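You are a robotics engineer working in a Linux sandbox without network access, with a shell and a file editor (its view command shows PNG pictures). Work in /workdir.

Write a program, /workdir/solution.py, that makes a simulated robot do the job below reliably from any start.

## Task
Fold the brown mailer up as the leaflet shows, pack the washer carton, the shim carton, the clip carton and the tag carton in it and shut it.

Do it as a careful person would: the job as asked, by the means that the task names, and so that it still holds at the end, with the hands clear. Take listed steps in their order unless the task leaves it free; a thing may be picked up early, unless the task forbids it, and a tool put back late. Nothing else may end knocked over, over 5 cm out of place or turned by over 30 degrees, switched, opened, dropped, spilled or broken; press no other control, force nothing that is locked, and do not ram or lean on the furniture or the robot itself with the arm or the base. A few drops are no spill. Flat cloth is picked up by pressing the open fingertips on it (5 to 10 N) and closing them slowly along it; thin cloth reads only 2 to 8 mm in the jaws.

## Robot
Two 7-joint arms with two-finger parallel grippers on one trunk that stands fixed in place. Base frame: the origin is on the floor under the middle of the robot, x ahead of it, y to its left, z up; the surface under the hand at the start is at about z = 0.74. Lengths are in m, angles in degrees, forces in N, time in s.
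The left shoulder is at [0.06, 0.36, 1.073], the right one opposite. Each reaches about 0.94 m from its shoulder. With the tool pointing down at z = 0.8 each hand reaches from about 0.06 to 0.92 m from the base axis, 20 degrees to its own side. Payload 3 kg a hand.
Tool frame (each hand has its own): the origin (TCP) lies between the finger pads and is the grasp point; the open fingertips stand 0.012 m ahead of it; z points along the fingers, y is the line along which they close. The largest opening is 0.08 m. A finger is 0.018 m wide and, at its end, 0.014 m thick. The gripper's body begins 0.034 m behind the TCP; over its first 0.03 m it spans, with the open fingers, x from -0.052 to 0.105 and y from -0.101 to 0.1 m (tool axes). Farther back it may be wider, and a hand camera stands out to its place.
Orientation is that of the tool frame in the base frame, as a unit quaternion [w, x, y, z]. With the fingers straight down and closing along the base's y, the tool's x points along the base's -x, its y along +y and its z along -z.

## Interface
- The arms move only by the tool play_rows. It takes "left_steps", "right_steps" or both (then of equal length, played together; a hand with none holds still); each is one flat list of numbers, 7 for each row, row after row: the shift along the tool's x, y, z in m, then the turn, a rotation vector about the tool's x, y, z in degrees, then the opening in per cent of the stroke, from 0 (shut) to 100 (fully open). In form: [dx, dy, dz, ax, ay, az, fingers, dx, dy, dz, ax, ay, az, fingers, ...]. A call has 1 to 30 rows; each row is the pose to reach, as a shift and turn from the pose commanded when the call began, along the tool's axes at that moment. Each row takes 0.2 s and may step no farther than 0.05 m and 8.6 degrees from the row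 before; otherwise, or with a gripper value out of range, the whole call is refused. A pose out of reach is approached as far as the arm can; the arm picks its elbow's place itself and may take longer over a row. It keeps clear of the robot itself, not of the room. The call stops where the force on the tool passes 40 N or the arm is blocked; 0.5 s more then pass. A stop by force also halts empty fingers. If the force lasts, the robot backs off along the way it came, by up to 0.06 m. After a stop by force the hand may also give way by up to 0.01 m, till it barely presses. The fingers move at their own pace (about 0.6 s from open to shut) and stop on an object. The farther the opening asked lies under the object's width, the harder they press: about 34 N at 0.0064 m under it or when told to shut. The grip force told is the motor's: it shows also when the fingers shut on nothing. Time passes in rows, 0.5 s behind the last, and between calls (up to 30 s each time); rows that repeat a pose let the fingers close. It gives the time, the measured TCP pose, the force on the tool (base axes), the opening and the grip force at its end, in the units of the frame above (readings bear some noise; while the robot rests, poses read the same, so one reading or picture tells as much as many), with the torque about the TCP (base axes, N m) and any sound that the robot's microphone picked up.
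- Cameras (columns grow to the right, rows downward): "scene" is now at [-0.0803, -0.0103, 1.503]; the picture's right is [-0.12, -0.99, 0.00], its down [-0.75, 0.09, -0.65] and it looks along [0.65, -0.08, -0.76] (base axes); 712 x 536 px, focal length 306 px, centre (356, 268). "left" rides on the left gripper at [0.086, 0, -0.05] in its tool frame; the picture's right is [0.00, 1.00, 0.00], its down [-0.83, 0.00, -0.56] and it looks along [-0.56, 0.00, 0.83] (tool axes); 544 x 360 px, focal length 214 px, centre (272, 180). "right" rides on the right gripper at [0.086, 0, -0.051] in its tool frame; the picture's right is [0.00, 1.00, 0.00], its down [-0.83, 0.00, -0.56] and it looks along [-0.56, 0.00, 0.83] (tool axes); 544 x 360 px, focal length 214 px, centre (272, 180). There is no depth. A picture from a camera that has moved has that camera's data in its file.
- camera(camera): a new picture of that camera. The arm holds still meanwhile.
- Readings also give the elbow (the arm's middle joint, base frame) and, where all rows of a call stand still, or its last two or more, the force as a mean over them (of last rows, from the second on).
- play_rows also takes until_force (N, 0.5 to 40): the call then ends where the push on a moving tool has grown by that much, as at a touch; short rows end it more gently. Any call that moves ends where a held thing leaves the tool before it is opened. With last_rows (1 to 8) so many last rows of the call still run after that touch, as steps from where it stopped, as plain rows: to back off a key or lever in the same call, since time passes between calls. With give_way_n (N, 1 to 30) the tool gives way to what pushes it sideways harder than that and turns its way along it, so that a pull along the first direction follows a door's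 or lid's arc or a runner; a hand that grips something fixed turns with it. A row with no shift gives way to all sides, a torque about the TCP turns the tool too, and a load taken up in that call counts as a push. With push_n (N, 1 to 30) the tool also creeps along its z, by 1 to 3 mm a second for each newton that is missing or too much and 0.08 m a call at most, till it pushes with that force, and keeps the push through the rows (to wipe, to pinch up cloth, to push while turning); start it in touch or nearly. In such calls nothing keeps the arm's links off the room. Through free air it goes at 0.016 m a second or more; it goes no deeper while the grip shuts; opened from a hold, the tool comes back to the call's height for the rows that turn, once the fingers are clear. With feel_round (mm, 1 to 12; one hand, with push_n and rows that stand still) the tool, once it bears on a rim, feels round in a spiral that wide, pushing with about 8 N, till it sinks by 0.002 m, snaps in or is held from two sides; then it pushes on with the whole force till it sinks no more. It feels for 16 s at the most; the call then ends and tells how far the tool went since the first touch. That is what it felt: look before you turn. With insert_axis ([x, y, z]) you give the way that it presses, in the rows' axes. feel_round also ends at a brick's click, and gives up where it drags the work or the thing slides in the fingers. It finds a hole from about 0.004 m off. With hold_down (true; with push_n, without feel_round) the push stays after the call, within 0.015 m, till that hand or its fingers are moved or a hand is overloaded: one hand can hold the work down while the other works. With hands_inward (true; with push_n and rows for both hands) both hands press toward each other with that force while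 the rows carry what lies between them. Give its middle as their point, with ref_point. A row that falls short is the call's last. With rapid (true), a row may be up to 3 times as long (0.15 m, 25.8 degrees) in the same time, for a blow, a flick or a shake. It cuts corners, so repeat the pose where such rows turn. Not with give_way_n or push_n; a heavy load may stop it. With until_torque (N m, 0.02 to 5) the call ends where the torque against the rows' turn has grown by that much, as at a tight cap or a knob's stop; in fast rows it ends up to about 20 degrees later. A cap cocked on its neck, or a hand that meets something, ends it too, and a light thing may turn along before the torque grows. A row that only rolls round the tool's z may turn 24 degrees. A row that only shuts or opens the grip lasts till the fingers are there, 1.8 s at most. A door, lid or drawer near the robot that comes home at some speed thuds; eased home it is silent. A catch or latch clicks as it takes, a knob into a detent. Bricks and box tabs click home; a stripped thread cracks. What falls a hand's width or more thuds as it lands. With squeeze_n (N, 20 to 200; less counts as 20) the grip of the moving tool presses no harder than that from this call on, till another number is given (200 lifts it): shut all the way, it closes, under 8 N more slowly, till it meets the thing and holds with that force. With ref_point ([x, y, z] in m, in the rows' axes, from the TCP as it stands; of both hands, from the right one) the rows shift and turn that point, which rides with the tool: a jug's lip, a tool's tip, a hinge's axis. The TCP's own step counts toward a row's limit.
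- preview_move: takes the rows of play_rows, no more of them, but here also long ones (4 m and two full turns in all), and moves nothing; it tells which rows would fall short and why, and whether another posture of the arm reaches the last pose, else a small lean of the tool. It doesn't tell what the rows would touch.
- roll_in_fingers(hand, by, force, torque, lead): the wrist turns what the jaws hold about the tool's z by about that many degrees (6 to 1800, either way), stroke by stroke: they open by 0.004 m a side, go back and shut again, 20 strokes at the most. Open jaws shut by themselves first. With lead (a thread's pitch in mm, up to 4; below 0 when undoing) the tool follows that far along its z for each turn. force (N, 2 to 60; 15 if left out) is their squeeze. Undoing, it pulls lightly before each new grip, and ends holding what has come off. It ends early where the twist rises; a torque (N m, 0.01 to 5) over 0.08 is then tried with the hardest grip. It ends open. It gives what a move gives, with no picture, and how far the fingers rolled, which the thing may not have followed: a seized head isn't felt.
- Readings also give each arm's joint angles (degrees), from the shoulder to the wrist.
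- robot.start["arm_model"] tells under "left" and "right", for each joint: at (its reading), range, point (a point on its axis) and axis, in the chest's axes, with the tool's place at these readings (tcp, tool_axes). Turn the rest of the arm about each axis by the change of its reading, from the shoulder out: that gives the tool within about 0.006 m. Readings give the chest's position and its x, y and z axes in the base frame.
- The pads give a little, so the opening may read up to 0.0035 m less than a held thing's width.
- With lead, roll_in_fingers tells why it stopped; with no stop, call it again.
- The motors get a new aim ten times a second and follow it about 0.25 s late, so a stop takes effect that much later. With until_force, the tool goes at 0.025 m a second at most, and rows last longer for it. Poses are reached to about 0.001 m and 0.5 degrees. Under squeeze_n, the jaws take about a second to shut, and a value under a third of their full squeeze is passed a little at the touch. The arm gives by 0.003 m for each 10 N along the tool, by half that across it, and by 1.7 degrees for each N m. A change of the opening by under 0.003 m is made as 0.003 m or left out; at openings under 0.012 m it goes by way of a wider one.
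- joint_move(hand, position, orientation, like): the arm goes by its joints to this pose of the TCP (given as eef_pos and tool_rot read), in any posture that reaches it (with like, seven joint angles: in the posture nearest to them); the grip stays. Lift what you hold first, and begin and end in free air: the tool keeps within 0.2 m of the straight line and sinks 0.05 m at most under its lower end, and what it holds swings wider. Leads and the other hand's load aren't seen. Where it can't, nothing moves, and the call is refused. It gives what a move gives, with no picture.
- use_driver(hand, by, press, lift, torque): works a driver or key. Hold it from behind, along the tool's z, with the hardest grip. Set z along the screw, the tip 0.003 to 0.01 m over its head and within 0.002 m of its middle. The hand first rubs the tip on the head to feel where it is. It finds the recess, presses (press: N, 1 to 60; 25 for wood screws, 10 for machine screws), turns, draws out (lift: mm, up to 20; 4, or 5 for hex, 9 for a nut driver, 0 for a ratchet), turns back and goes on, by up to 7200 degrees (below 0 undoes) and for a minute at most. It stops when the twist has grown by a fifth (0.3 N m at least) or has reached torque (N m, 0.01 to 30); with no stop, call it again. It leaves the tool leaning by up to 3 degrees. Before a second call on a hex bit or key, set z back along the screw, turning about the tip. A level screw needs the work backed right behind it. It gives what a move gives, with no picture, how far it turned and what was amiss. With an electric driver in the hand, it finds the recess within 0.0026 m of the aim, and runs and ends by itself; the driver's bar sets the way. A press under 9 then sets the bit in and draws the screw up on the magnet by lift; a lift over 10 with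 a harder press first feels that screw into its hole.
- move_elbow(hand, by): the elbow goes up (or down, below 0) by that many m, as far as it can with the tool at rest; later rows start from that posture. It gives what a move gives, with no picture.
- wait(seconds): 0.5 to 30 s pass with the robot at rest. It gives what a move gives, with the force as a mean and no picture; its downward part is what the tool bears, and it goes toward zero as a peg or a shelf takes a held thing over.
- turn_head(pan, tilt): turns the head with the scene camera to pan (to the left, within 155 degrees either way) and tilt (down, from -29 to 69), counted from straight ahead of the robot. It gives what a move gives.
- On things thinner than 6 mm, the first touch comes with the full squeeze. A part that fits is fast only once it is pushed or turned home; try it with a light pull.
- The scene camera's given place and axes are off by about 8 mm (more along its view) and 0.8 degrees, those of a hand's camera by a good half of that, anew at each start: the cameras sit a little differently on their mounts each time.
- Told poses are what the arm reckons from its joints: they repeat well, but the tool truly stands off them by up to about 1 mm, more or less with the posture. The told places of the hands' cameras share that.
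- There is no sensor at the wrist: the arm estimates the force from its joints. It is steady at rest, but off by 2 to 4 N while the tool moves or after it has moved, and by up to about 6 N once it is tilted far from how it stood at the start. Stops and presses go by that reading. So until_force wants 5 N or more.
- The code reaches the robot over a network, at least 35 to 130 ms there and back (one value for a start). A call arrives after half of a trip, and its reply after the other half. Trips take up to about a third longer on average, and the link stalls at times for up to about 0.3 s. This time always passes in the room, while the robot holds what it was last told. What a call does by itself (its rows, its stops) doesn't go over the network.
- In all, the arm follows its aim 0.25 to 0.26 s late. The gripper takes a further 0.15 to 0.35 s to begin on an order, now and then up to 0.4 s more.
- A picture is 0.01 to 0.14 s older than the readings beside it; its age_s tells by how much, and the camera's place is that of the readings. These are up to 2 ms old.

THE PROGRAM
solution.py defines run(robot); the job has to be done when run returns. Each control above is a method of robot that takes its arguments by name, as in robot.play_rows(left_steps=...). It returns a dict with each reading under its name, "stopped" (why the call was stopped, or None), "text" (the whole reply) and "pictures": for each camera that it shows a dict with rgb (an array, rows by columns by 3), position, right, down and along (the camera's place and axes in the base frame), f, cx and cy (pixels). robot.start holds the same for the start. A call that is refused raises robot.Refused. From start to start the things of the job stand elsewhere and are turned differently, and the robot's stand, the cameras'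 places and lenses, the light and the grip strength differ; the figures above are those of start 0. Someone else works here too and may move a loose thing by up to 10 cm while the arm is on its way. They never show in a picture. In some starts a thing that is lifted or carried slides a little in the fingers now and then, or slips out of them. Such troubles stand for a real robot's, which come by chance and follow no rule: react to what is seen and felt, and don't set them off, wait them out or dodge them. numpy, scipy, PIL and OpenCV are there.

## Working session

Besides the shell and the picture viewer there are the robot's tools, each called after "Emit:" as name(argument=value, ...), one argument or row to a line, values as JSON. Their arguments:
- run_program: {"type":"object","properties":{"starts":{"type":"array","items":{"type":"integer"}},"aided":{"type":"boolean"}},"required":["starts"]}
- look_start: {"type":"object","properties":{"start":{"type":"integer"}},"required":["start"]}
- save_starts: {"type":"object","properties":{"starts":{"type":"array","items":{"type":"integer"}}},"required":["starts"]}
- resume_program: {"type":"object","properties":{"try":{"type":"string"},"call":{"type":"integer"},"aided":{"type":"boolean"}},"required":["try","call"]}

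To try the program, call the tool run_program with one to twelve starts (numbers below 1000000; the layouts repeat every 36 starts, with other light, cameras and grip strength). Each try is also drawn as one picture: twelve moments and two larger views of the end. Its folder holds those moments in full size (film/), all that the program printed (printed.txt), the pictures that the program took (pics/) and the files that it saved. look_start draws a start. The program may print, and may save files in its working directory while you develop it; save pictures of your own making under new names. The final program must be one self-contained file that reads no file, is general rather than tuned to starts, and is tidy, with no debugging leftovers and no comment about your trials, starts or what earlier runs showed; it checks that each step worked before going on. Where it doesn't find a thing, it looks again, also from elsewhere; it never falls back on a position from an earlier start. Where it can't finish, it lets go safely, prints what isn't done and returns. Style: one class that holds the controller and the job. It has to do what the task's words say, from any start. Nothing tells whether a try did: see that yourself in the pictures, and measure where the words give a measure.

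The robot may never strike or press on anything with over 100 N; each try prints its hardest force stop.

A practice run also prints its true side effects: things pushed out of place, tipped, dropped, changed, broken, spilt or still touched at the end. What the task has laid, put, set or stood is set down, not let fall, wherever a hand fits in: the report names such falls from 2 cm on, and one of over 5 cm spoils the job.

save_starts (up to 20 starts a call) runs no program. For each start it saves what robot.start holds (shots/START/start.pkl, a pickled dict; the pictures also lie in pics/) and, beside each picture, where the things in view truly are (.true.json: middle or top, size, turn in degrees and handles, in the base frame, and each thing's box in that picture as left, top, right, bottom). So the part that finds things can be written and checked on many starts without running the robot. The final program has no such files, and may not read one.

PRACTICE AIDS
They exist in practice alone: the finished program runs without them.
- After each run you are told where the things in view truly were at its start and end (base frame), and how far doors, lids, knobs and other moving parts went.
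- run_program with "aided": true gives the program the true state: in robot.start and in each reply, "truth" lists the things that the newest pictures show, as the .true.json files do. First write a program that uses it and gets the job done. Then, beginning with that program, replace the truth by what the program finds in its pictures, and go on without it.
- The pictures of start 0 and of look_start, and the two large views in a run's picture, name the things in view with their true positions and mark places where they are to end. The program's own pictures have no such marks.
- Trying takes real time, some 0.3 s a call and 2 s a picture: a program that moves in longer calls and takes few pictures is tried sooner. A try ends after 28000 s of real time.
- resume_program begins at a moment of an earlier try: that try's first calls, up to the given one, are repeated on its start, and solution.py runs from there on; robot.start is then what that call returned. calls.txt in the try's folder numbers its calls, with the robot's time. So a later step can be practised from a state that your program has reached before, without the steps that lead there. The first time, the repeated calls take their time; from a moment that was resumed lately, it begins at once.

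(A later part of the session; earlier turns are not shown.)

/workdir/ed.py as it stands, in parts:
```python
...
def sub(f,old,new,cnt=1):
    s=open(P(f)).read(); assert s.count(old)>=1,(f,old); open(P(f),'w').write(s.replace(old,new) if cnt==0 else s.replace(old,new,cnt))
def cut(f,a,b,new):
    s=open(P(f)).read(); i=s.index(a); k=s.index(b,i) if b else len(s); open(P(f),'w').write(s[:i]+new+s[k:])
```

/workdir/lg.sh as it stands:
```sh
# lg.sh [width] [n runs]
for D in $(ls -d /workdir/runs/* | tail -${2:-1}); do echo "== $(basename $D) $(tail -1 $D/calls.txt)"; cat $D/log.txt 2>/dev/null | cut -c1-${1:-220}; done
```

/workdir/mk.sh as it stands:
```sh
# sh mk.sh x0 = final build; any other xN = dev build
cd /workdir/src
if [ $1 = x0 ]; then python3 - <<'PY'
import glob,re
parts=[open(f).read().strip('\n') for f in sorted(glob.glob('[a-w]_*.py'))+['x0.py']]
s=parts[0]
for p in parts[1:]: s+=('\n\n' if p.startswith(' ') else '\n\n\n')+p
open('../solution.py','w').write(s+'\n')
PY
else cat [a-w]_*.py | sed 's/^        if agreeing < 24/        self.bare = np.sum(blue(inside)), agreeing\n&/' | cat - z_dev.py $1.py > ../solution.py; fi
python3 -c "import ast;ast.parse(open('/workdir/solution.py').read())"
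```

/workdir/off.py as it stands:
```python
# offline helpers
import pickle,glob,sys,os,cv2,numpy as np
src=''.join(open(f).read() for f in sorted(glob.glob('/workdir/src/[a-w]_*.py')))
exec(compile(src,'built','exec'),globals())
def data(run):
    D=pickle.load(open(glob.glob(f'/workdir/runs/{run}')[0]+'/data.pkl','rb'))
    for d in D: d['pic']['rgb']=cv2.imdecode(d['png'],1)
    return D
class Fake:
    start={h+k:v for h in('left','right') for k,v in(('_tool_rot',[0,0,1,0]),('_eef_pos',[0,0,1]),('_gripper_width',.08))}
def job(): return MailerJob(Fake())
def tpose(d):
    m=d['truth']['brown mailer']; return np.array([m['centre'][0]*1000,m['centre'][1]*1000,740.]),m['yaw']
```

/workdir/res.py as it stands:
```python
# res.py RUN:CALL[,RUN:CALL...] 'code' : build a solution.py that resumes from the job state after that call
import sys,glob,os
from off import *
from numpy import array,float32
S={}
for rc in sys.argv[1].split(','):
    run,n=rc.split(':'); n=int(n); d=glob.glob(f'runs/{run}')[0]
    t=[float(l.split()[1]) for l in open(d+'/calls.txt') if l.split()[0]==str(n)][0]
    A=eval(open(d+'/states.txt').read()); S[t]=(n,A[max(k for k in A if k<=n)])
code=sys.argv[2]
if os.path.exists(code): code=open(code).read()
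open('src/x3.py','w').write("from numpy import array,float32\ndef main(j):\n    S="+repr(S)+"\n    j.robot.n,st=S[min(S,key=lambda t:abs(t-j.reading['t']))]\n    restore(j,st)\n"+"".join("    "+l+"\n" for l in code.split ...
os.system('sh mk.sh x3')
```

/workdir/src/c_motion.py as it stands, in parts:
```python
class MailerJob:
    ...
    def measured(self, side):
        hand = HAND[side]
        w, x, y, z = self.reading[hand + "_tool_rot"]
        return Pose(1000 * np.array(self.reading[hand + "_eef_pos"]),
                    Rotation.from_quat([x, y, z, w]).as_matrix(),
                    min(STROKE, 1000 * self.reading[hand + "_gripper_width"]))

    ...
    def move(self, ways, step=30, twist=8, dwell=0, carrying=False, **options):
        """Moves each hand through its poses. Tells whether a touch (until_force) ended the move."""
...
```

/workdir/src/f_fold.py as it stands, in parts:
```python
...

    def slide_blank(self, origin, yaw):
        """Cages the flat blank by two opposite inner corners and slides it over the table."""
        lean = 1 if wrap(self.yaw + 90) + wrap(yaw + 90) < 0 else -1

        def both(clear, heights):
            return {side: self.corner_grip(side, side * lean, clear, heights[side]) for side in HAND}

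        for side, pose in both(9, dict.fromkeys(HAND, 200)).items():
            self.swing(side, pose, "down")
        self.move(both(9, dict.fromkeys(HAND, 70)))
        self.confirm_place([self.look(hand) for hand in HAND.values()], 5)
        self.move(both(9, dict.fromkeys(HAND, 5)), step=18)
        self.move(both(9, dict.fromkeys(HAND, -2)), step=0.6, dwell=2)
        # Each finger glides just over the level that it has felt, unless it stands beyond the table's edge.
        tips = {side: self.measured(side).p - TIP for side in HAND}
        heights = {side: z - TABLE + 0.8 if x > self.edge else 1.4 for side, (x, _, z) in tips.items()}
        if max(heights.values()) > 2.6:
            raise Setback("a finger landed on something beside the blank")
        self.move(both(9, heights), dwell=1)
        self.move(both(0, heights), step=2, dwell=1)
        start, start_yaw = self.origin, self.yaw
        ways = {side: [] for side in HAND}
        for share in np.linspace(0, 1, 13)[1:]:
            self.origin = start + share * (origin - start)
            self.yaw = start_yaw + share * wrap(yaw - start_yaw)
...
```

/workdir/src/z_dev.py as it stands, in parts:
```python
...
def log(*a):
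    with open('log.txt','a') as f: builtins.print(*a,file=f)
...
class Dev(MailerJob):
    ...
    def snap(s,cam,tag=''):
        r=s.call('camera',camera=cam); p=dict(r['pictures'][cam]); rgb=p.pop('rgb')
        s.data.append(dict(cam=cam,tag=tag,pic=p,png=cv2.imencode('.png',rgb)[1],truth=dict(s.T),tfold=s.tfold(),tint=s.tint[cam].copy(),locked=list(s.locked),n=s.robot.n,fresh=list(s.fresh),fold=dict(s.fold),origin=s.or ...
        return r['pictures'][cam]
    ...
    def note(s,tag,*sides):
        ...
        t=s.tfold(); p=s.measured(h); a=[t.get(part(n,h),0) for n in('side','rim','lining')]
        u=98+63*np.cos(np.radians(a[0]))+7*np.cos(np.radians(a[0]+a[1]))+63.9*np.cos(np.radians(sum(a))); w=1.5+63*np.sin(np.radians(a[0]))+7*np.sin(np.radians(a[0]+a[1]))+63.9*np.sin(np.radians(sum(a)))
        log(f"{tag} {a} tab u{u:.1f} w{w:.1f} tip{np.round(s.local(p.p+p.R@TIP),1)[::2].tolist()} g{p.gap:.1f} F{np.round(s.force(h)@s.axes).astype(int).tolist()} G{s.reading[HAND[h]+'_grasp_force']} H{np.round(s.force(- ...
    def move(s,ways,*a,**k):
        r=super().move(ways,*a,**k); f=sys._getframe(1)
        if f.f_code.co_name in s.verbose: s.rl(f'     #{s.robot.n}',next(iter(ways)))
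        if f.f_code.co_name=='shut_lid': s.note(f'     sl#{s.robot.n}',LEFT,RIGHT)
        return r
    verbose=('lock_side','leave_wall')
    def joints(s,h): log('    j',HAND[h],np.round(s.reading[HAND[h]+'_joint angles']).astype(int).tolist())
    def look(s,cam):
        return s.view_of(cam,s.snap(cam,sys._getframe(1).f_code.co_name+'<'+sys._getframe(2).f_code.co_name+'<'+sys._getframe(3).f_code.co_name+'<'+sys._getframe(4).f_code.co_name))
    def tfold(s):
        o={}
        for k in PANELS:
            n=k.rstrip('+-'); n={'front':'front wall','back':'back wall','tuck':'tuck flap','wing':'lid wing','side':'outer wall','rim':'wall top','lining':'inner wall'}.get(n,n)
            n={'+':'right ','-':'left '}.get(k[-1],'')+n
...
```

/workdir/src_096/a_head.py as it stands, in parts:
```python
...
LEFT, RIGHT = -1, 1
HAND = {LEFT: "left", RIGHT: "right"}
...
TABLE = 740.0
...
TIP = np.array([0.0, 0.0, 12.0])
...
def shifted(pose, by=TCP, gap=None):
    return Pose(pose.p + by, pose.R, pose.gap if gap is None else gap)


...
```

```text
truly, at the start (base frame, m): brown mailer middle [0.592, 0.135, 0.741], turned -94.0 degrees; washer carton middle [0.625, 0.399, 0.749], turned -121.0 degrees; brown mailer inside top [0.596, 0.135, 0.743], turned -94.0 degrees; shim carton middle [0.724, 0.418, 0.749], turned -135.0 degrees; clip carton middle [0.568, -0.197, 0.749], turned 154.0 degrees; tag carton middle [0.724, -0.083, 0.749], turned -172.0 degrees; brown mailer left inner wall middle [0.606, 0.334, 0.741], turned to 0.0 degrees (shut 90.0, open 0.0); brown mailer left wall top middle [0.603, 0.3, 0.741], turned to 0.0 degrees (shut 90.0, open 0.0); brown mailer left front ear middle [0.511, 0.262, 0.741], turned to -0.0 degrees (shut 90.0, open 0.0);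 brown mailer left outer wall middle [0.601, 0.265, 0.741], turned to -0.0 degrees (shut 90.0, open 0.0); brown mailer right inner wall middle [0.579, -0.063, 0.741], turned to 0.0 degrees (shut 90.0, open 0.0); brown mailer right wall top middle [0.581, -0.029, 0.741], turned to 0.0 degrees (shut 90.0, open 0.0); brown mailer right front ear middle [0.495, 0.02, 0.741], turned to -0.0 degrees (shut 90.0, open 0.0); brown mailer right outer wall middle [0.584, 0.006, 0.741], turned to -0.0 degrees (shut 90.0, open 0.0); brown mailer left back ear middle [0.689, 0.25, 0.741], turned to 0.0 degrees (shut 90.0, open 0.0); knurled nut middle [0.538, -0.315, 0.749], turned -90.0 degrees
truly, at the end (base frame, m): brown mailer left wall top middle [0.497, 0.187, 0.805], turned to 88.1 degrees (shut 90.0, open 0.0); thick washer middle [0.538, -0.385, 0.744], turned -90.0 degrees; knurled nut middle [0.538, -0.315, 0.749], turned -90.0 degrees; die holder middle [0.493, -0.56, 0.749], turned -90.0 degrees; brown mailer left outer wall middle [0.497, 0.191, 0.773], turned to 89.6 degrees (shut 90.0, open 0.0); brown mailer left inner wall middle [0.497, 0.183, 0.774], turned to 91.2 degrees (shut 90.0, open 0.0); brown mailer left lid wing middle [0.498, 0.175, 0.78], turned to 100.1 degrees (shut 90.0, open 0.0); clamp strap middle [0.613, -0.35, 0.746], turned -90.0 degrees; brown mailer lid middle [0.496, 0.092, 0.803], turned to 91.3 degrees (shut 90.0, open 0.0); brown mailer front wall middle [0.436, 0.093, 0.773], turned to 89.7 degrees (shut 90.0, open 0.0); slotted bolster middle [0.639, -0.56, 0.76], turned -90.0 degrees; tee bolt middle [0.698, -0.385, 0.776], turned -90.0 degrees; heel block middle [0.698, -0.32, 0.75], turned -90.0 degrees; brown mailer back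 wall middle [0.554, 0.091, 0.773], turned to 90.7 degrees (shut 90.0, open 0.0)
truly, parts that move: brown mailer left inner wall turns from 90 (shut) to 0 (open) degrees: 0 at the start, 0 to 119 on the way, 91.2 at the end; brown mailer left wall top turns from 90 (shut) to 0 (open) degrees: 0 at the start, 0 to 99.2 on the way, 88.1 at the end; brown mailer left front ear turns from 90 (shut) to 0 (open) degrees: -0 at the start, -0 to 155.6 on the way, 90 at the end; brown mailer left outer wall turns from 90 (shut) to 0 (open) degrees: -0 at the start, -0.8 to 90.4 on the way, 89.6 at the end; brown mailer right inner wall turns from 90 (shut) to 0 (open) degrees: 0 at the start, 0 to 118.2 on the way, 91.4 at the end; brown mailer right wall top turns from 90 (shut) to 0 (open) degrees: 0 at the start, 0 to 98.4 on the way, 88 at the end; brown mailer right front ear turns from 90 (shut) to 0 (open) degrees: -0 at the start, -0 to 152.3 on the way, 89.5 at the end; brown mailer right outer wall turns from 90 (shut) to 0 (open) degrees: -0 at the start, -0 to 90.4 on the way, 89.6 at the end

start 201: the program ran to its end; ended at 959 s after 492 calls; force stops 0; side effects: none; picture: runs/107_start201/film.png
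truly, at the start (base frame, m): brown mailer middle [0.56, -0.156, 0.741], turned -89.0 degrees; washer carton middle [0.611, 0.206, 0.749], turned -136.0 degrees; brown mailer inside top [0.564, -0.155, 0.743], turned -89.0 degrees; shim carton middle [0.459, 0.178, 0.749], turned -55.0 degrees; clip carton middle [0.423, -0.363, 0.749], turned 102.0 degrees; tag carton middle [0.765, -0.331, 0.749], turned -2.0 degrees; brown mailer right front ear middle [0.474, -0.279, 0.741], turned to -0.0 degrees (shut 90.0, open 0.0); brown mailer left inner wall middle [0.555, 0.044, 0.741], turned to 0.0 degrees (shut 90.0, open 0.0); brown mailer left back ear middle [0.646, -0.032, 0.741], turned to 0.0 degrees (shut 90.0, open 0.0); brown mailer left wall top middle [0.556, 0.009, 0.741], turned to 0.0 degrees (shut 90.0, open 0.0); brown mailer left lid wing middle [0.737, -0.041, 0.741], turned to 0.0 degrees (shut 90.0, open 0.0); brown mailer right outer wall middle [0.563, -0.285, 0.741], turned to -0.0 degrees (shut 90.0, open 0.0); brown mailer right wall top middle [0.564, -0.32, 0.741], turned to 0.0 degrees (shut 90.0, open 0.0); brown mailer right inner wall middle [0.565, -0.355, 0.741], turned to 0.0 degrees (shut 90.0, open 0.0); brown mailer left outer wall middle [0.556, -0.026, 0.741], turned to -0.0 degrees (shut 90.0, open 0.0); brown mailer front wall middle [0.469, -0.158, 0.741], turned to 0.0 degrees (shut 90.0, open 0.0)
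truly, at the end (base frame, m): brown mailer right wall top middle [0.494, -0.168, 0.805], turned to 89.0 degrees (shut 90.0, open 0.0); knurled nut middle [0.538, -0.515, 0.749], turned -90.0 degrees; brown mailer right outer wall middle [0.494, -0.172, 0.773], turned to 89.6 degrees (shut 90.0, open 0.0); brown mailer right inner wall middle [0.494, -0.165, 0.774], turned to 90.3 degrees (shut 90.0, open 0.0); brown mailer right lid wing middle [0.495, -0.156, 0.78], turned to 99.7 degrees (shut 90.0, open 0.0); thick washer middle [0.538, -0.585, 0.744], turned -90.0 degrees; clamp strap middle [0.613, -0.55, 0.746], turned -90.0 degrees; brown mailer lid middle [0.492, -0.073, 0.803], turned to 91.0 degrees (shut 90.0, open 0.0); brown mailer front wall middle [0.432, -0.075, 0.773], turned to 89.7 degrees (shut 90.0, open 0.0); brown mailer tuck flap middle [0.435, -0.075, 0.773], turned to 88.6 degrees (shut 90.0, open 0.0)
truly, parts that move: brown mailer right front ear turns from 90 (shut) to 0 (open) degrees: -0 at the start, -0 to 151.3 on the way, 89.5 at the end; brown mailer left inner wall turns from 90 (shut) to 0 (open) degrees: 0 at the start, 0 to 120 on the way, 91.7 at the end; brown mailer left back ear turns from 90 (shut) to 0 (open) degrees: 0 at the start, -37.4 to 153.3 on the way, 89.5 at the end; brown mailer left wall top turns from 90 (shut) to 0 (open) degrees: 0 at the start, -0.1 to 99.3 on the way, 87.6 at the end; brown mailer left lid wing turns from 90 (shut) to 0 (open) degrees: 0 at the start, 0 to 168.3 on the way, 99.6 at the end; brown mailer right outer wall turns from 90 (shut) to 0 (open) degrees: -0 at the start, -0 to 90.4 on the way, 89.6 at the end; brown mailer right wall top turns from 90 (shut) to 0 (open) degrees: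 0 at the start, 0 to 99.3 on the way, 89 at the end; brown mailer right inner wall turns from 90 (shut) to 0 (open) degrees: 0 at the start, 0 to 119 on the way, 90.3 at the end

start 202: the program ran to its end; ended at 890 s after 487 calls; force stops 0; side effects: none; picture: runs/107_start202/film.png
truly, at the start (base frame, m): brown mailer middle [0.476, -0.001, 0.741], turned -99.0 degrees; washer carton middle [0.725, 0.264, 0.749], turned -31.0 degrees; brown mailer inside top [0.48, -0.001, 0.743], turned -99.0 degrees; shim carton middle [0.632, 0.195, 0.749], turned 31.0 degrees; clip carton middle [0.534, -0.273, 0.749], turned 146.0 degrees; tag carton middle [0.721, -0.279, 0.749], turned -20.0 degrees; brown mailer right back ear middle [0.546, -0.134, 0.741], turned to 0.0 degrees (shut 90.0, open 0.0); brown mailer right lid wing middle [0.637, -0.137, 0.741], turned to 0.0 degrees (shut 90.0, open 0.0); brown mailer right wall top middle [0.451, -0.164, 0.741], turned to 0.0 degrees (shut 90.0, open 0.0); brown mailer right inner wall middle [0.446, -0.198, 0.741], turned to 0.0 degrees (shut 90.0, open 0.0); brown mailer right outer wall middle [0.456, -0.129, 0.741], turned to -0.0 degrees (shut 90.0, open 0.0); brown mailer back wall middle [0.565, -0.014, 0.741], turned to -0.0 degrees (shut 90.0, open 0.0); brown mailer lid middle [0.653, -0.028, 0.741], turned to -0.0 degrees (shut 90.0, open 0.0); brown mailer right front ear middle [0.369, -0.107, 0.741], turned to -0.0 degrees (shut 90.0, open 0.0); knurled nut middle [0.488, -0.415, 0.749], turned -90.0 degrees; brown mailer left inner wall middle [0.505, 0.196, 0.741], turned to 0.0 degrees (shut 90.0, open 0.0)
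truly, at the end (base frame, m): knurled nut middle [0.488, -0.415, 0.749], turned -90.0 degrees; thick washer middle [0.488, -0.485, 0.744], turned -90.0 degrees; clamp strap middle [0.563, -0.45, 0.746], turned -90.0 degrees; brown mailer left wall top middle [0.447, 0.098, 0.805], turned to 87.8 degrees (shut 90.0, open 0.0); brown mailer right wall top middle [0.447, -0.093, 0.805], turned to 87.6 degrees (shut 90.0, open 0.0); tee bolt middle [0.648, -0.485, 0.776], turned -90.0 degrees; heel block middle [0.648, -0.42, 0.75], turned -90.0 degrees; die holder middle [0.443, -0.66, 0.749], turned -90.0 degrees; brown mailer left outer wall middle [0.447, 0.101, 0.773], turned to 89.6 degrees (shut 90.0, open 0.0); brown mailer right outer wall middle [0.447, -0.096, 0.773], turned to 89.6 degrees (shut 90.0, open 0.0); brown mailer left lid wing middle [0.447, 0.085, 0.78], turned to 99.7 degrees (shut 90.0, open 0.0); brown mailer right inner wall middle [0.447, -0.089, 0.774], turned to 91.7 degrees (shut 90.0, open 0.0); brown mailer right lid wing middle [0.447, -0.08, 0.78], turned to 100.3 degrees (shut 90.0, open 0.0); slotted bolster middle [0.589, -0.66, 0.76], turned -90.0 degrees
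truly, parts that move: brown mailer right back ear turns from 90 (shut) to 0 (open) degrees: 0 at the start, -66.7 to 154.2 on the way, 89.5 at the end; brown mailer right lid wing turns from 90 (shut) to 0 (open) degrees: 0 at the start, -9.4 to 169.5 on the way, 100.3 at the end; brown mailer right wall top turns from 90 (shut) to 0 (open) degrees: 0 at the start, 0 to 98.9 on the way, 87.6 at the end; brown mailer right inner wall turns from 90 (shut) to 0 (open) degrees: 0 at the start, 0 to 119.6 on the way, 91.7 at the end; brown mailer right outer wall turns from 90 (shut) to 0 (open) degrees: -0 at the start, -0 to 90.4 on the way, 89.6 at the end; brown mailer back wall turns from 90 (shut) to 0 (open) degrees: -0 at the start, -1.5 to 106.2 on the way, 90.7 at the end; brown mailer lid turns from 90 (shut) to 0 (open) degrees: -0 at the start, -73.5 to 91.1 on the way, 91.1 at the end; brown mailer right front ear turns from 90 (shut) to 0 (open) degrees: -0 at the start, -0 to 154 on the way, 89.5 at the end
```

```bash
cd /workdir; cat > an.sh <<'EOF'
# an.sh RUNPREFIX : anomalies only
for D in runs/$1_*; do echo "== $(basename $D) $(python3 sm.py $D 170 | head -1 | tr '|' '\n' | grep -v -E "^ ?lock-?1 #[0-9]+ True|^ [wsct]#[0-9]+c\[-?3[0-9],-?[12][0-9],12\]|spot .* traced|^ shut #[0-9]+ *$|read lid [89]./9[12]" | cut -c1-170 | tr '\n' '|')"; done
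EOF
sh an.sh 107
```

```text
== 107_start191  read wing- 108/100 | shut #445 llw=100 l=91 rlw=100 tf=88 | The mailer is packed and shut.|
== 107_start192  shut #445 llw=98 l=91 rlw=100 tf=88 | The mailer is packed and shut.|
== 107_start193    note #59 carry: {'stopped in row 5 (left hand)': "changed by as much as was asked; the commanded pose now lies on the row's line, as far along as the tool got"} |    note #159 lock_side: {'stopped in row 3 (left hand)': 'passed its limit at 40 N'} | Setback: stopped in row 3 (left hand): passed its limit at 40 N ['side_wall', 'lock_side', 'move', 'move'] | 311 #168 recover[]->None hold[-1.0, -59.2, 52.0] | m[2, 0, 2] -1 t0 bw=87 fw=90 lbe=-33 rfe=90 riw=109 | shut #464 llw=100 l=91 rlw=99 tf=88 | The mailer is packed and shut.|
== 107_start194     note #59 carry: {'stopped in row 5 (left hand)': "changed by as much as was asked; the commanded pose now lies on the row's line, as far along as the tool got"} | read wing- 108/100 | shut #467 llw=100 l=91 rlw=100 tf=88 | The mailer is packed and shut.|
== 107_start195    note #28 slide_blank: {'stopped in row 11 (right hand)': 'passed its limit at 40 N'} | Setback: stopped in row 11 (right hand): passed its limit at 40 N ['bring_blank', 'slide_blank', 'move', 'move'] | 64 #38 recover[]->None | m[0, -2, 2] -0 t0  |    note #107 carry: {'stopped in row 5 (right hand)': "changed by as much as was asked; the commanded pose now lies on the row's line, as far along as the tool got"} | spot tag 0.00 | spot tag 0.00 | read wing+ 108/100 | shut #523 llw=100 l=91 rlw=100 tf=88 | The mailer is packed and shut.|
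== 107_start196  read tuck 9/-0 | shut #437 llw=100 l=91 rlw=101 tf=88 | The mailer is packed and shut.|
== 107_start197    note #43 pick_up: {'stopped in row 4 (right hand)': "changed by as much as was asked; the commanded pose now lies on the row's line, as far along as the tool got"} | shut #496 llw=99 l=91 rlw=99 tf=88 | The mailer is packed and shut.|
== 107_start198  t#309c[240,-3,9]0 | shut #438 llw=100 l=92 rlw=99 tf=88 | The mailer is packed and shut.|
== 107_start199     note #289 pick_up: {'stopped in row 4 (right hand)': "changed by as much as was asked; the commanded pose now lies on the row's line, as far along as the tool got"} | c#290c[303,166,9]-89 | c#295c[303,166,9]-89 | shut #443 llw=101 l=91 rlw=99 tf=88 | The mailer is packed and shut.|
== 107_start200  t#325c[270,260,9]88 | t#330c[294,278,9]87 | shut #459 llw=100 l=91 rlw=100 tf=88 | The mailer is packed and shut.|
== 107_start201  shut #479 llw=100 l=91 rlw=100 tf=89 | The mailer is packed and shut.|
== 107_start202 spot washer 0.74 [ 1.6 -2.2] 9 |    note #332 carry: {'stopped in row 13 (right hand)': "changed by as much as was asked; the commanded pose now lies on the row's line, as far along as the tool got"} | shut #474 llw=100 l=91 tf=88 | The mailer is packed and shut.|
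```

```bash
cd /workdir; head -8 runs/107_start195/log.txt | cut -c1-200; sed -n 20,30p runs/107_start195/calls.txt; echo; grep -n -B12 -A3 "Setback" runs/107_start193/log.txt | cut -c1-170; echo; grep -h "slide_blank:" runs/*/log.txt | cut -c1-120 | head -20; grep -l "slide_blank:" runs/*/log.txt
```

```text
   match 0.85
36 #21 survey[]->None | m[1, 1, 1] -0 t0 
   locate 1.3 bare/agree 9/98 err[-0.7, 0.2] -0.0
   note #28 slide_blank: {'stopped in row 11 (right hand)': 'the force on the tool passed its limit at 40 N (the readings are from after the stop)'}
Setback: stopped in row 11 (right hand): the force on the tool passed its limit at 40 N (the readings are from after the stop); the commanded pose is now the measured one ['bring_blank', 'slide_blank'
   match 0.89
64 #38 recover[]->None | m[0, -2, 2] -0 t0 
   match 0.89
20 33.1 s play_rows
21 35.7 s joint_move
22 39.3 s joint_move
23 41.1 s joint_move
24 42.8 s play_rows
25 42.9 s camera
26 43.1 s camera
27 44.7 s play_rows
28 47.5 s play_rows
29 49.7 s play_rows
30 51.8 s play_rows

34-   read side+=42/84
35-     #149 [90.4, 99.3, 44.9] tab u53.6 w11.2 tip[81.7, 26.2] g36.7 F[2, 0, 4] G1.4 H[-1, -3, 4]
36-     #150 [90.4, 99.1, 58.6] tab u66.8 w4.1 tip[88.1, 24.7] g29.9 F[4, 1, -1] G2.6 H[-3, -2, 4]
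37-     #151 [90.4, 68.0, 112.0] tab u91.5 w3.2 tip[96.1, 26.3] g11.1 F[6, -1, 4] G44.7 H[-5, -2, 8]
38-     #152 [90.4, 59.9, 119.7] tab u91.5 w4.1 tip[94.8, 26.5] g8.8 F[3, 1, 4] G37.9 H[-3, 0, 4]
39-     #153 [89.6, 70.0, 105.0] tab u85.9 w3.3 tip[96.0, 26.5] g13.9 F[-1, 0, 0] G1.1 H[3, -1, 4]
40-     #154 [89.5, 71.8, 101.9] tab u84.4 w3.3 tip[93.6, 21.8] g14.5 F[4, -1, 10] G1.9 H[-2, -2, 5]
41-     #155 [90.3, 69.7, 110.3] tab u91.4 w3.0 tip[94.9, 21.8] g9.2 F[6, 0, 10] G45.1 H[-4, -2, 5]
42-     #156 [90.4, 69.0, 109.7] tab u90.0 w3.1 tip[93.2, 21.7] g13.3 F[6, -2, 15] G0.1 H[-3, -1, 4]
43-     #157 [89.6, 70.8, 103.7] tab u85.3 w3.3 tip[94.1, 24.2] g13.6 F[3, 0, -3] G1.9 H[-3, -2, 6]
44-     #158 [89.9, 70.4, 104.1] tab u85.3 w3.3 tip[93.7, 21.8] g13.8 F[5, 0, 8] G2.3 H[-3, -1, 4]
45-   note #159 lock_side: {'stopped in row 3 (left hand)': 'the force on the tool passed its limit at 40 N (the readings are from after the stop)'}
46:Setback: stopped in row 3 (left hand): the force on the tool passed its limit at 40 N (the readings are from after the stop); the commanded pose is now the measured on
47-   locate 0.9 bare/agree 0/35 err[-2.8, 0.8] 0.4
48-311 #168 recover[]->None hold[-1.0, -59.2, 52.0] | m[2, 0, 2] -1 t0 bw=87 fw=90 lbe=-33 rfe=90 riw=109
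49-   read side+=90/90

   note #140 slide_blank: {'stopped in row 7 (right hand)': 'the force on the tool passed its limit at 42 N (the reading
   note #188 slide_blank: {'stopped in row 5 (left hand)': 'the force on the tool passed its limit at 45 N (the readings
   note #322 slide_blank: {'stopped in row 6 (left hand)': 'the force on the tool passed its limit at 47 N (the readings
   note #413 slide_blank: {'stopped in row 5 (left hand)': 'the force on the tool passed its limit at 49 N (the readings
   note #28 slide_blank: {'stopped in row 11 (right hand)': 'the force on the tool passed its limit at 40 N (the reading
runs/103_start186/log.txt
runs/107_start195/log.txt
```

```bash
cd /workdir; cat > r6.txt <<'EOF'
self=j
self.goal={h:shifted(self.measured(h),gap=0) for h in HAND}
self.snap('right'); self.snap('left'); self.snap('scene'); self.note('ready',LEFT,RIGHT); self.joints(LEFT); self.joints(RIGHT)
g=dict(self.goal)
for h in (4,3,2,1,0.4,-0.2,-0.8,-1.4,-2):
    self.move({s:shifted(g[s],(TABLE+12+h-g[s].p[2])*Z) for s in HAND},step=0.6); self.note('h%.1f'%h,LEFT,RIGHT)
self.snap('right')
EOF
python3 res.py 107_start195:27 r6.txt; sed -n 8,14p runs/107_start195/log.txt | cut -c1-200
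```

```text
   match 0.89
94 #57 survey[]->None | m[1, 0, 2] 1 t0 
   locate 1.6 bare/agree 9/110 err[-1.6, 0.6] -0.8
   locate 1.0 bare/agree 0/247 err[-1.5, -0.1] 0.1
117 #71 slide_blank[]->None | m[2, 0, 2] -0 t0 
   spot shim 0.94 traced [0.1 1.3] 0
141 #85 park['shim']->None c[-201, 221, 9] 90 t0 | m[2, 0, 2] -0 t0 
```

Emit:
resume_program(
  try="107_start195",
  call=27,
  aided=true,
)

```text
start 195: the program ran to its end; ended at 51 s after 9 calls; force stops 1, the hardest at 40 N; side effects: none; picture: runs/108_start195/film.png
truly, at the start (base frame, m): brown mailer middle [0.469, -0.012, 0.741], turned -88.0 degrees; washer carton middle [0.535, 0.314, 0.749], turned -96.0 degrees; brown mailer inside top [0.473, -0.012, 0.743], turned -88.0 degrees; shim carton middle [0.631, 0.207, 0.749], turned 78.0 degrees; clip carton middle [0.517, -0.325, 0.749], turned 48.0 degrees; tag carton middle [0.422, -0.324, 0.749], turned -59.0 degrees; heel block middle [0.648, -0.42, 0.75], turned -90.0 degrees; clamp strap middle [0.563, -0.45, 0.746], turned -90.0 degrees; tee bolt middle [0.648, -0.485, 0.776], turned -90.0 degrees; knurled nut middle [0.488, -0.415, 0.749], turned -90.0 degrees; brown mailer right inner wall middle [0.476, -0.211, 0.741], turned to 0.0 degrees (shut 90.0, open 0.0); brown mailer right back ear middle [0.562, -0.13, 0.741], turned to 0.0 degrees (shut 90.0, open 0.0); brown mailer right wall top middle [0.475, -0.177, 0.741], turned to 0.0 degrees (shut 90.0, open 0.0); brown mailer right lid wing middle [0.653, -0.115, 0.741], turned to 0.0 degrees (shut 90.0, open 0.0); thick washer middle [0.488, -0.485, 0.744], turned -90.0 degrees; brown mailer right outer wall middle [0.474, -0.142, 0.741], turned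 to -0.0 degrees (shut 90.0, open 0.0)
truly, at the end (base frame, m): brown mailer middle [0.469, -0.012, 0.741], turned -88.0 degrees; washer carton middle [0.535, 0.314, 0.749], turned -96.0 degrees; brown mailer inside top [0.473, -0.012, 0.743], turned -88.0 degrees; shim carton middle [0.631, 0.207, 0.749], turned 78.0 degrees; clip carton middle [0.517, -0.325, 0.749], turned 48.0 degrees; tag carton middle [0.422, -0.324, 0.749], turned -59.0 degrees; brown mailer right front ear middle [0.384, -0.137, 0.741], turned to -0.0 degrees (shut 90.0, open 0.0); brown mailer left back ear middle [0.553, 0.112, 0.741], turned to 0.0 degrees (shut 90.0, open 0.0); brown mailer right wall top middle [0.475, -0.177, 0.741], turned to 0.0 degrees (shut 90.0, open 0.0); brown mailer left wall top middle [0.462, 0.153, 0.741], turned to 0.0 degrees (shut 90.0, open 0.0); brown mailer left inner wall middle [0.461, 0.187, 0.741], turned to 0.0 degrees (shut 90.0, open 0.0); brown mailer right inner wall middle [0.476, -0.211, 0.741], turned to 0.0 degrees (shut 90.0, open 0.0); brown mailer right outer wall middle [0.474, -0.142, 0.741], turned to -0.0 degrees (shut 90.0, open 0.0); brown mailer left outer wall middle [0.463, 0.118, 0.741], turned to -0.0 degrees (shut 90.0, open 0.0); brown mailer left lid wing middle [0.644, 0.105, 0.741], turned to 0.0 degrees (shut 90.0, open 0.0); brown mailer front wall middle [0.378, -0.016, 0.741], turned to 0.0 degrees (shut 90.0, open 0.0)
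truly, parts that move: brown mailer right inner wall turns from 90 (shut) to 0 (open) degrees: 0 at the start, 0 to 0 on the way, 0 at the end; brown mailer right back ear turns from 90 (shut) to 0 (open) degrees: 0 at the start, 0 to 0 on the way, 0 at the end; brown mailer right wall top turns from 90 (shut) to 0 (open) degrees: 0 at the start, 0 to 0 on the way, 0 at the end; brown mailer right lid wing turns from 90 (shut) to 0 (open) degrees: 0 at the start, 0 to 0 on the way, 0 at the end; brown mailer right outer wall turns from 90 (shut) to 0 (open) degrees: -0 at the start, -0 to -0 on the way, -0 at the end; brown mailer left inner wall turns from 90 (shut) to 0 (open) degrees: 0 at the start, 0 to 0 on the way, 0 at the end; brown mailer left wall top turns from 90 (shut) to 0 (open) degrees: 0 at the start, 0 to 0 on the way, 0 at the end; brown mailer left outer wall turns from 90 (shut) to 0 (open) degrees: -0 at the start, -0 to -0 on the way, -0 at the end
```

```bash
cd /workdir; sh lg.sh
```

```text
== 108_start195 36 51.1 s camera
45 ready l:[-173.9, 77.4, 5.6] g0.0 F[0, 1, 0] r:[171.9, -77.2, 6.0] g0.0 F[-2, 0, 0] | m[1, 1, 1] -0 t0 
    j left [26, 30, -3, 131, 6, 18, 20]
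    j right [27, 20, 0, 156, -1, 4, 26]
47 h4.0 l:[-173.6, 77.6, 4.2] g0.0 F[1, 1, 1] r:[172.3, -76.9, 3.8] g0.0 F[0, 1, 0] | m[1, 1, 1] -0 t0 
48 h3.0 l:[-173.9, 77.4, 3.2] g0.0 F[1, 1, 1] r:[172.2, -76.8, 2.9] g0.0 F[-1, 2, 1] | m[1, 1, 1] -0 t0 
49 h2.0 l:[-173.8, 77.8, 2.3] g0.0 F[1, 1, 0] r:[172.4, -77.0, 1.9] g0.0 F[0, 1, 0] | m[1, 1, 1] -0 t0 
50 h1.0 l:[-173.7, 77.4, 1.1] g0.0 F[0, 1, 0] r:[172.3, -77.1, 0.9] g0.0 F[0, 0, 0] | m[1, 1, 1] -0 t0 
   note #35 main: {'stopped in row 1 (right hand)': 'the force on the tool passed its limit at 40 N (the readings are from after the stop)'}
SETBACK stopped in row 1 (right hand): the force on the tool passed its limit at 40 N (the readings are from after the stop); the commanded pose is now the measured one ['move', 'move'] # 35
51 fail l:[-173.8, 77.6, 0.2] g0.0 F[1, -1, 0] r:[172.4, -77.4, 0.4] g0.0 F[-1, 0, 1] | m[1, 1, 1] -0 t0 
    j left [26, 31, -3, 131, 6, 18, 20]
    j right [27, 21, 0, 156, -1, 3, 26]
```

```bash
cd /workdir; cat > r6.txt <<'EOF'
self=j
self.goal={h:shifted(self.measured(h),gap=0) for h in HAND}
g=dict(self.goal)
def at(h): return {s:shifted(g[s],(TABLE+12+h-g[s].p[2])*Z) for s in HAND}
for name,step,opt in (('0.6',0.6,{}),('0.3',0.3,{}),('0.15',0.15,{}),('0.6u',0.6,{'until_force':6}),('0.3u',0.3,{'until_force':6}),('0.6',0.6,{}),('0.3',0.3,{}),('0.15',0.15,{})):
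    self.move(at(2.5),step=2,dwell=1)
    try:
        r=self.move(at(-2),step=step,dwell=2,**opt); self.note('ok %s %s'%(name,r),LEFT,RIGHT)
    except Setback as e: self.note('STOP '+name,LEFT,RIGHT)
self.move(at(20),step=5)
EOF
python3 res.py 107_start195:27 r6.txt
```

```text
(no output)
```

Emit:
resume_program(
  try="107_start195",
  call=27,
  aided=true,
)

```text
start 195: the program ran to its end; ended at 90 s after 19 calls; force stops 1, the hardest at 40 N; side effects: none; picture: runs/109_start195/film.png
truly, at the start (base frame, m): brown mailer middle [0.469, -0.012, 0.741], turned -88.0 degrees; washer carton middle [0.535, 0.314, 0.749], turned -96.0 degrees; brown mailer inside top [0.473, -0.012, 0.743], turned -88.0 degrees; shim carton middle [0.631, 0.207, 0.749], turned 78.0 degrees; clip carton middle [0.517, -0.325, 0.749], turned 48.0 degrees; tag carton middle [0.422, -0.324, 0.749], turned -59.0 degrees; heel block middle [0.648, -0.42, 0.75], turned -90.0 degrees; clamp strap middle [0.563, -0.45, 0.746], turned -90.0 degrees; tee bolt middle [0.648, -0.485, 0.776], turned -90.0 degrees; knurled nut middle [0.488, -0.415, 0.749], turned -90.0 degrees; brown mailer right inner wall middle [0.476, -0.211, 0.741], turned to 0.0 degrees (shut 90.0, open 0.0); brown mailer right back ear middle [0.562, -0.13, 0.741], turned to 0.0 degrees (shut 90.0, open 0.0); brown mailer right wall top middle [0.475, -0.177, 0.741], turned to 0.0 degrees (shut 90.0, open 0.0); brown mailer right lid wing middle [0.653, -0.115, 0.741], turned to 0.0 degrees (shut 90.0, open 0.0); thick washer middle [0.488, -0.485, 0.744], turned -90.0 degrees; brown mailer right outer wall middle [0.474, -0.142, 0.741], turned to -0.0 degrees (shut 90.0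, open 0.0)
truly, at the end (base frame, m): brown mailer middle [0.469, -0.012, 0.741], turned -88.0 degrees; washer carton middle [0.535, 0.314, 0.749], turned -96.0 degrees; brown mailer inside top [0.473, -0.012, 0.743], turned -88.0 degrees; shim carton middle [0.631, 0.207, 0.749], turned 78.0 degrees; clip carton middle [0.517, -0.325, 0.749], turned 48.0 degrees; tag carton middle [0.422, -0.324, 0.749], turned -59.0 degrees; brown mailer right front ear middle [0.384, -0.137, 0.741], turned to -0.0 degrees (shut 90.0, open 0.0); brown mailer left back ear middle [0.553, 0.112, 0.741], turned to 0.0 degrees (shut 90.0, open 0.0); brown mailer right wall top middle [0.475, -0.177, 0.741], turned to 0.0 degrees (shut 90.0, open 0.0); brown mailer left wall top middle [0.462, 0.153, 0.741], turned to 0.0 degrees (shut 90.0, open 0.0); brown mailer left inner wall middle [0.461, 0.187, 0.741], turned to 0.0 degrees (shut 90.0, open 0.0); brown mailer right inner wall middle [0.476, -0.211, 0.741], turned to 0.0 degrees (shut 90.0, open 0.0); brown mailer right outer wall middle [0.474, -0.142, 0.741], turned to -0.0 degrees (shut 90.0, open 0.0); brown mailer left outer wall middle [0.463, 0.118, 0.741], turned to -0.0 degrees (shut 90.0, open 0.0); brown mailer left lid wing middle [0.644, 0.105, 0.741], turned to 0.0 degrees (shut 90.0, open 0.0); brown mailer front wall middle [0.378, -0.016, 0.741], turned to 0.0 degrees (shut 90.0, open 0.0)
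truly, parts that move: brown mailer right inner wall turns from 90 (shut) to 0 (open) degrees: 0 at the start, 0 to 0 on the way, 0 at the end; brown mailer right back ear turns from 90 (shut) to 0 (open) degrees: 0 at the start, 0 to 0 on the way, 0 at the end; brown mailer right wall top turns from 90 (shut) to 0 (open) degrees: 0 at the start, 0 to 0 on the way, 0 at the end; brown mailer right lid wing turns from 90 (shut) to 0 (open) degrees: 0 at the start, 0 to 0 on the way, 0 at the end; brown mailer right outer wall turns from 90 (shut) to 0 (open) degrees: -0 at the start, -0 to -0 on the way, -0 at the end; brown mailer right front ear turns from 90 (shut) to 0 (open) degrees: -0 at the start, -0 to -0 on the way, -0 at the end; brown mailer left back ear turns from 90 (shut) to 0 (open) degrees: 0 at the start, 0 to 0 on the way, 0 at the end; brown mailer left wall top turns from 90 (shut) to 0 (open) degrees: 0 at the start, 0 to 0 on the way, 0 at the end
```

```bash
cd /workdir; sh lg.sh 170
```

```text
== 109_start195 46 89.6 s play_rows
48 ok 0.6 False l:[-173.7, 77.6, 0.3] g0.0 F[0, -1, 6] r:[172.3, -77.2, 0.2] g0.0 F[0, 0, 5] | m[1, 1, 1] -0 t0 
   note #31 main: {'stopped in row 14 (right hand)': 'the force on the tool passed its limit at 40 N (the readings are from after the stop)'}
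53 STOP 0.3 l:[-173.7, 77.4, 0.2] g0.0 F[1, 0, 0] r:[172.8, -77.0, 0.4] g0.0 F[0, 0, 0] | m[1, 1, 1] -0 t0 
62 ok 0.15 False l:[-173.9, 77.6, 0.3] g0.0 F[0, -1, 4] r:[171.5, -76.8, 0.2] g0.0 F[-1, -1, 5] | m[1, 1, 1] -0 t0 
   note #36 main: {'stopped in row 6 (left hand)': "the force on the tool changed by as much as was asked; the commanded pose now lies on the row's line, as far along as 
66 ok 0.6u True l:[-173.7, 77.4, 0.1] g0.0 F[1, 0, -1] r:[171.9, -76.8, 0.8] g0.0 F[0, 0, -1] | m[1, 1, 1] -0 t0 
   note #38 main: {'stopped in row 11 (left hand)': "the force on the tool changed by as much as was asked; the commanded pose now lies on the row's line, as far along as
70 ok 0.3u True l:[-173.9, 77.4, 0.2] g0.0 F[-1, 1, -1] r:[171.8, -77.0, 0.4] g0.0 F[-1, 1, -1] | m[1, 1, 1] -0 t0 
73 ok 0.6 False l:[-173.8, 77.5, 0.3] g0.0 F[-1, -1, 4] r:[171.7, -77.5, 0.5] g0.0 F[-1, 1, 6] | m[1, 1, 1] -0 t0 
79 ok 0.3 False l:[-173.9, 77.7, 0.5] g0.0 F[-1, 0, 5] r:[171.8, -77.5, 0.3] g0.0 F[0, 0, 6] | m[1, 1, 1] -0 t0 
88 ok 0.15 False l:[-173.9, 77.5, 0.2] g0.0 F[0, 0, 5] r:[171.9, -77.6, 0.4] g0.0 F[1, 0, 6] | m[1, 1, 1] -0 t0 
```

```bash
cd /workdir; python3 - <<'EOF'
from ed import *
cut('f_fold','        self.move(both(9, dict.fromkeys(HAND, -2))','        if max(heights.values())','''        heights = {side: self.gliding_height(side) for side in HAND}
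''')
sub('f_fold','''    def slide_blank(self, origin, yaw):''','''    def gliding_height(self, side):
        """Feels for the table, and tells how high the fingertips have to be to just clear it."""
        above = self.goal[side]
        self.move({side: shifted(above, -7 * Z)}, step=0.6, dwell=2, until_force=6)
        x, _, z = self.measured(side).p - TIP
        self.move({side: above})
        return z - TABLE + 0.8 if x > self.edge else 1.4

    def slide_blank(self, origin, yaw):''')
sub('z_dev',"    verbose=(","    def gliding_height(s,h):\n        r=super().gliding_height(h); log(f'   glide {h} {r:.1f}'); return r\n    verbose=(")
EOF
sed -n 1,50p src/f_fold.py; sh mk.sh x2; sed -i 's/|read lid \[89\]/|gliding_height|changed by as|read lid [89]/' an.sh
```

```text
    # ------------------------------------------------------------------ bringing the blank to the edge

    def corner_grip(self, side, back, clear, height):
        """Shut fingers standing in the inner corner between a side panel and an ear."""
        return self.at((side * (163.5 + clear), back * (69.5 + clear), height), -Z, -Y, 0)

    def gliding_height(self, side):
        """Feels for the table, and tells how high the fingertips have to be to just clear it."""
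        above = self.goal[side]
        self.move({side: shifted(above, -7 * Z)}, step=0.6, dwell=2, until_force=6)
        x, _, z = self.measured(side).p - TIP
        self.move({side: above})
        return z - TABLE + 0.8 if x > self.edge else 1.4

    def slide_blank(self, origin, yaw):
        """Cages the flat blank by two opposite inner corners and slides it over the table."""
        lean = 1 if wrap(self.yaw + 90) + wrap(yaw + 90) < 0 else -1

        def both(clear, heights):
            return {side: self.corner_grip(side, side * lean, clear, heights[side]) for side in HAND}

        for side, pose in both(9, dict.fromkeys(HAND, 200)).items():
            self.swing(side, pose, "down")
        self.move(both(9, dict.fromkeys(HAND, 70)))
        self.confirm_place([self.look(hand) for hand in HAND.values()], 5)
        self.move(both(9, dict.fromkeys(HAND, 5)), step=18)
        heights = {side: self.gliding_height(side) for side in HAND}
        if max(heights.values()) > 2.6:
            raise Setback("a finger landed on something beside the blank")
        self.move(both(9, heights), dwell=1)
        self.move(both(0, heights), step=2, dwell=1)
        start, start_yaw = self.origin, self.yaw
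        ways = {side: [] for side in HAND}
        for share in np.linspace(0, 1, 13)[1:]:
            self.origin = start + share * (origin - start)
            self.yaw = start_yaw + share * wrap(yaw - start_yaw)
            for side, pose in both(0, heights).items():
                ways[side].append(pose)
        self.move(ways, step=7, twist=2.5, dwell=1)
        self.move(both(6, heights), step=3)
        self.move(both(6, dict.fromkeys(HAND, 150)))
        if self.locate([self.look(hand) for hand in HAND.values()]) > 15:
            raise Setback("the flat mailer did not follow the fingers")

    # ------------------------------------------------------------------ front wall

    def front_grip(self, angle, lift=0.0, gap=0.0, hold=None):
        """A hand pinching the front wall from its free edge, the wall standing at this angle."""
        side, u, d = hold or self.hold
        return self.at(np.array([u, -FLOOR, SKIN + lift]) + d * ray(180 - angle),
```

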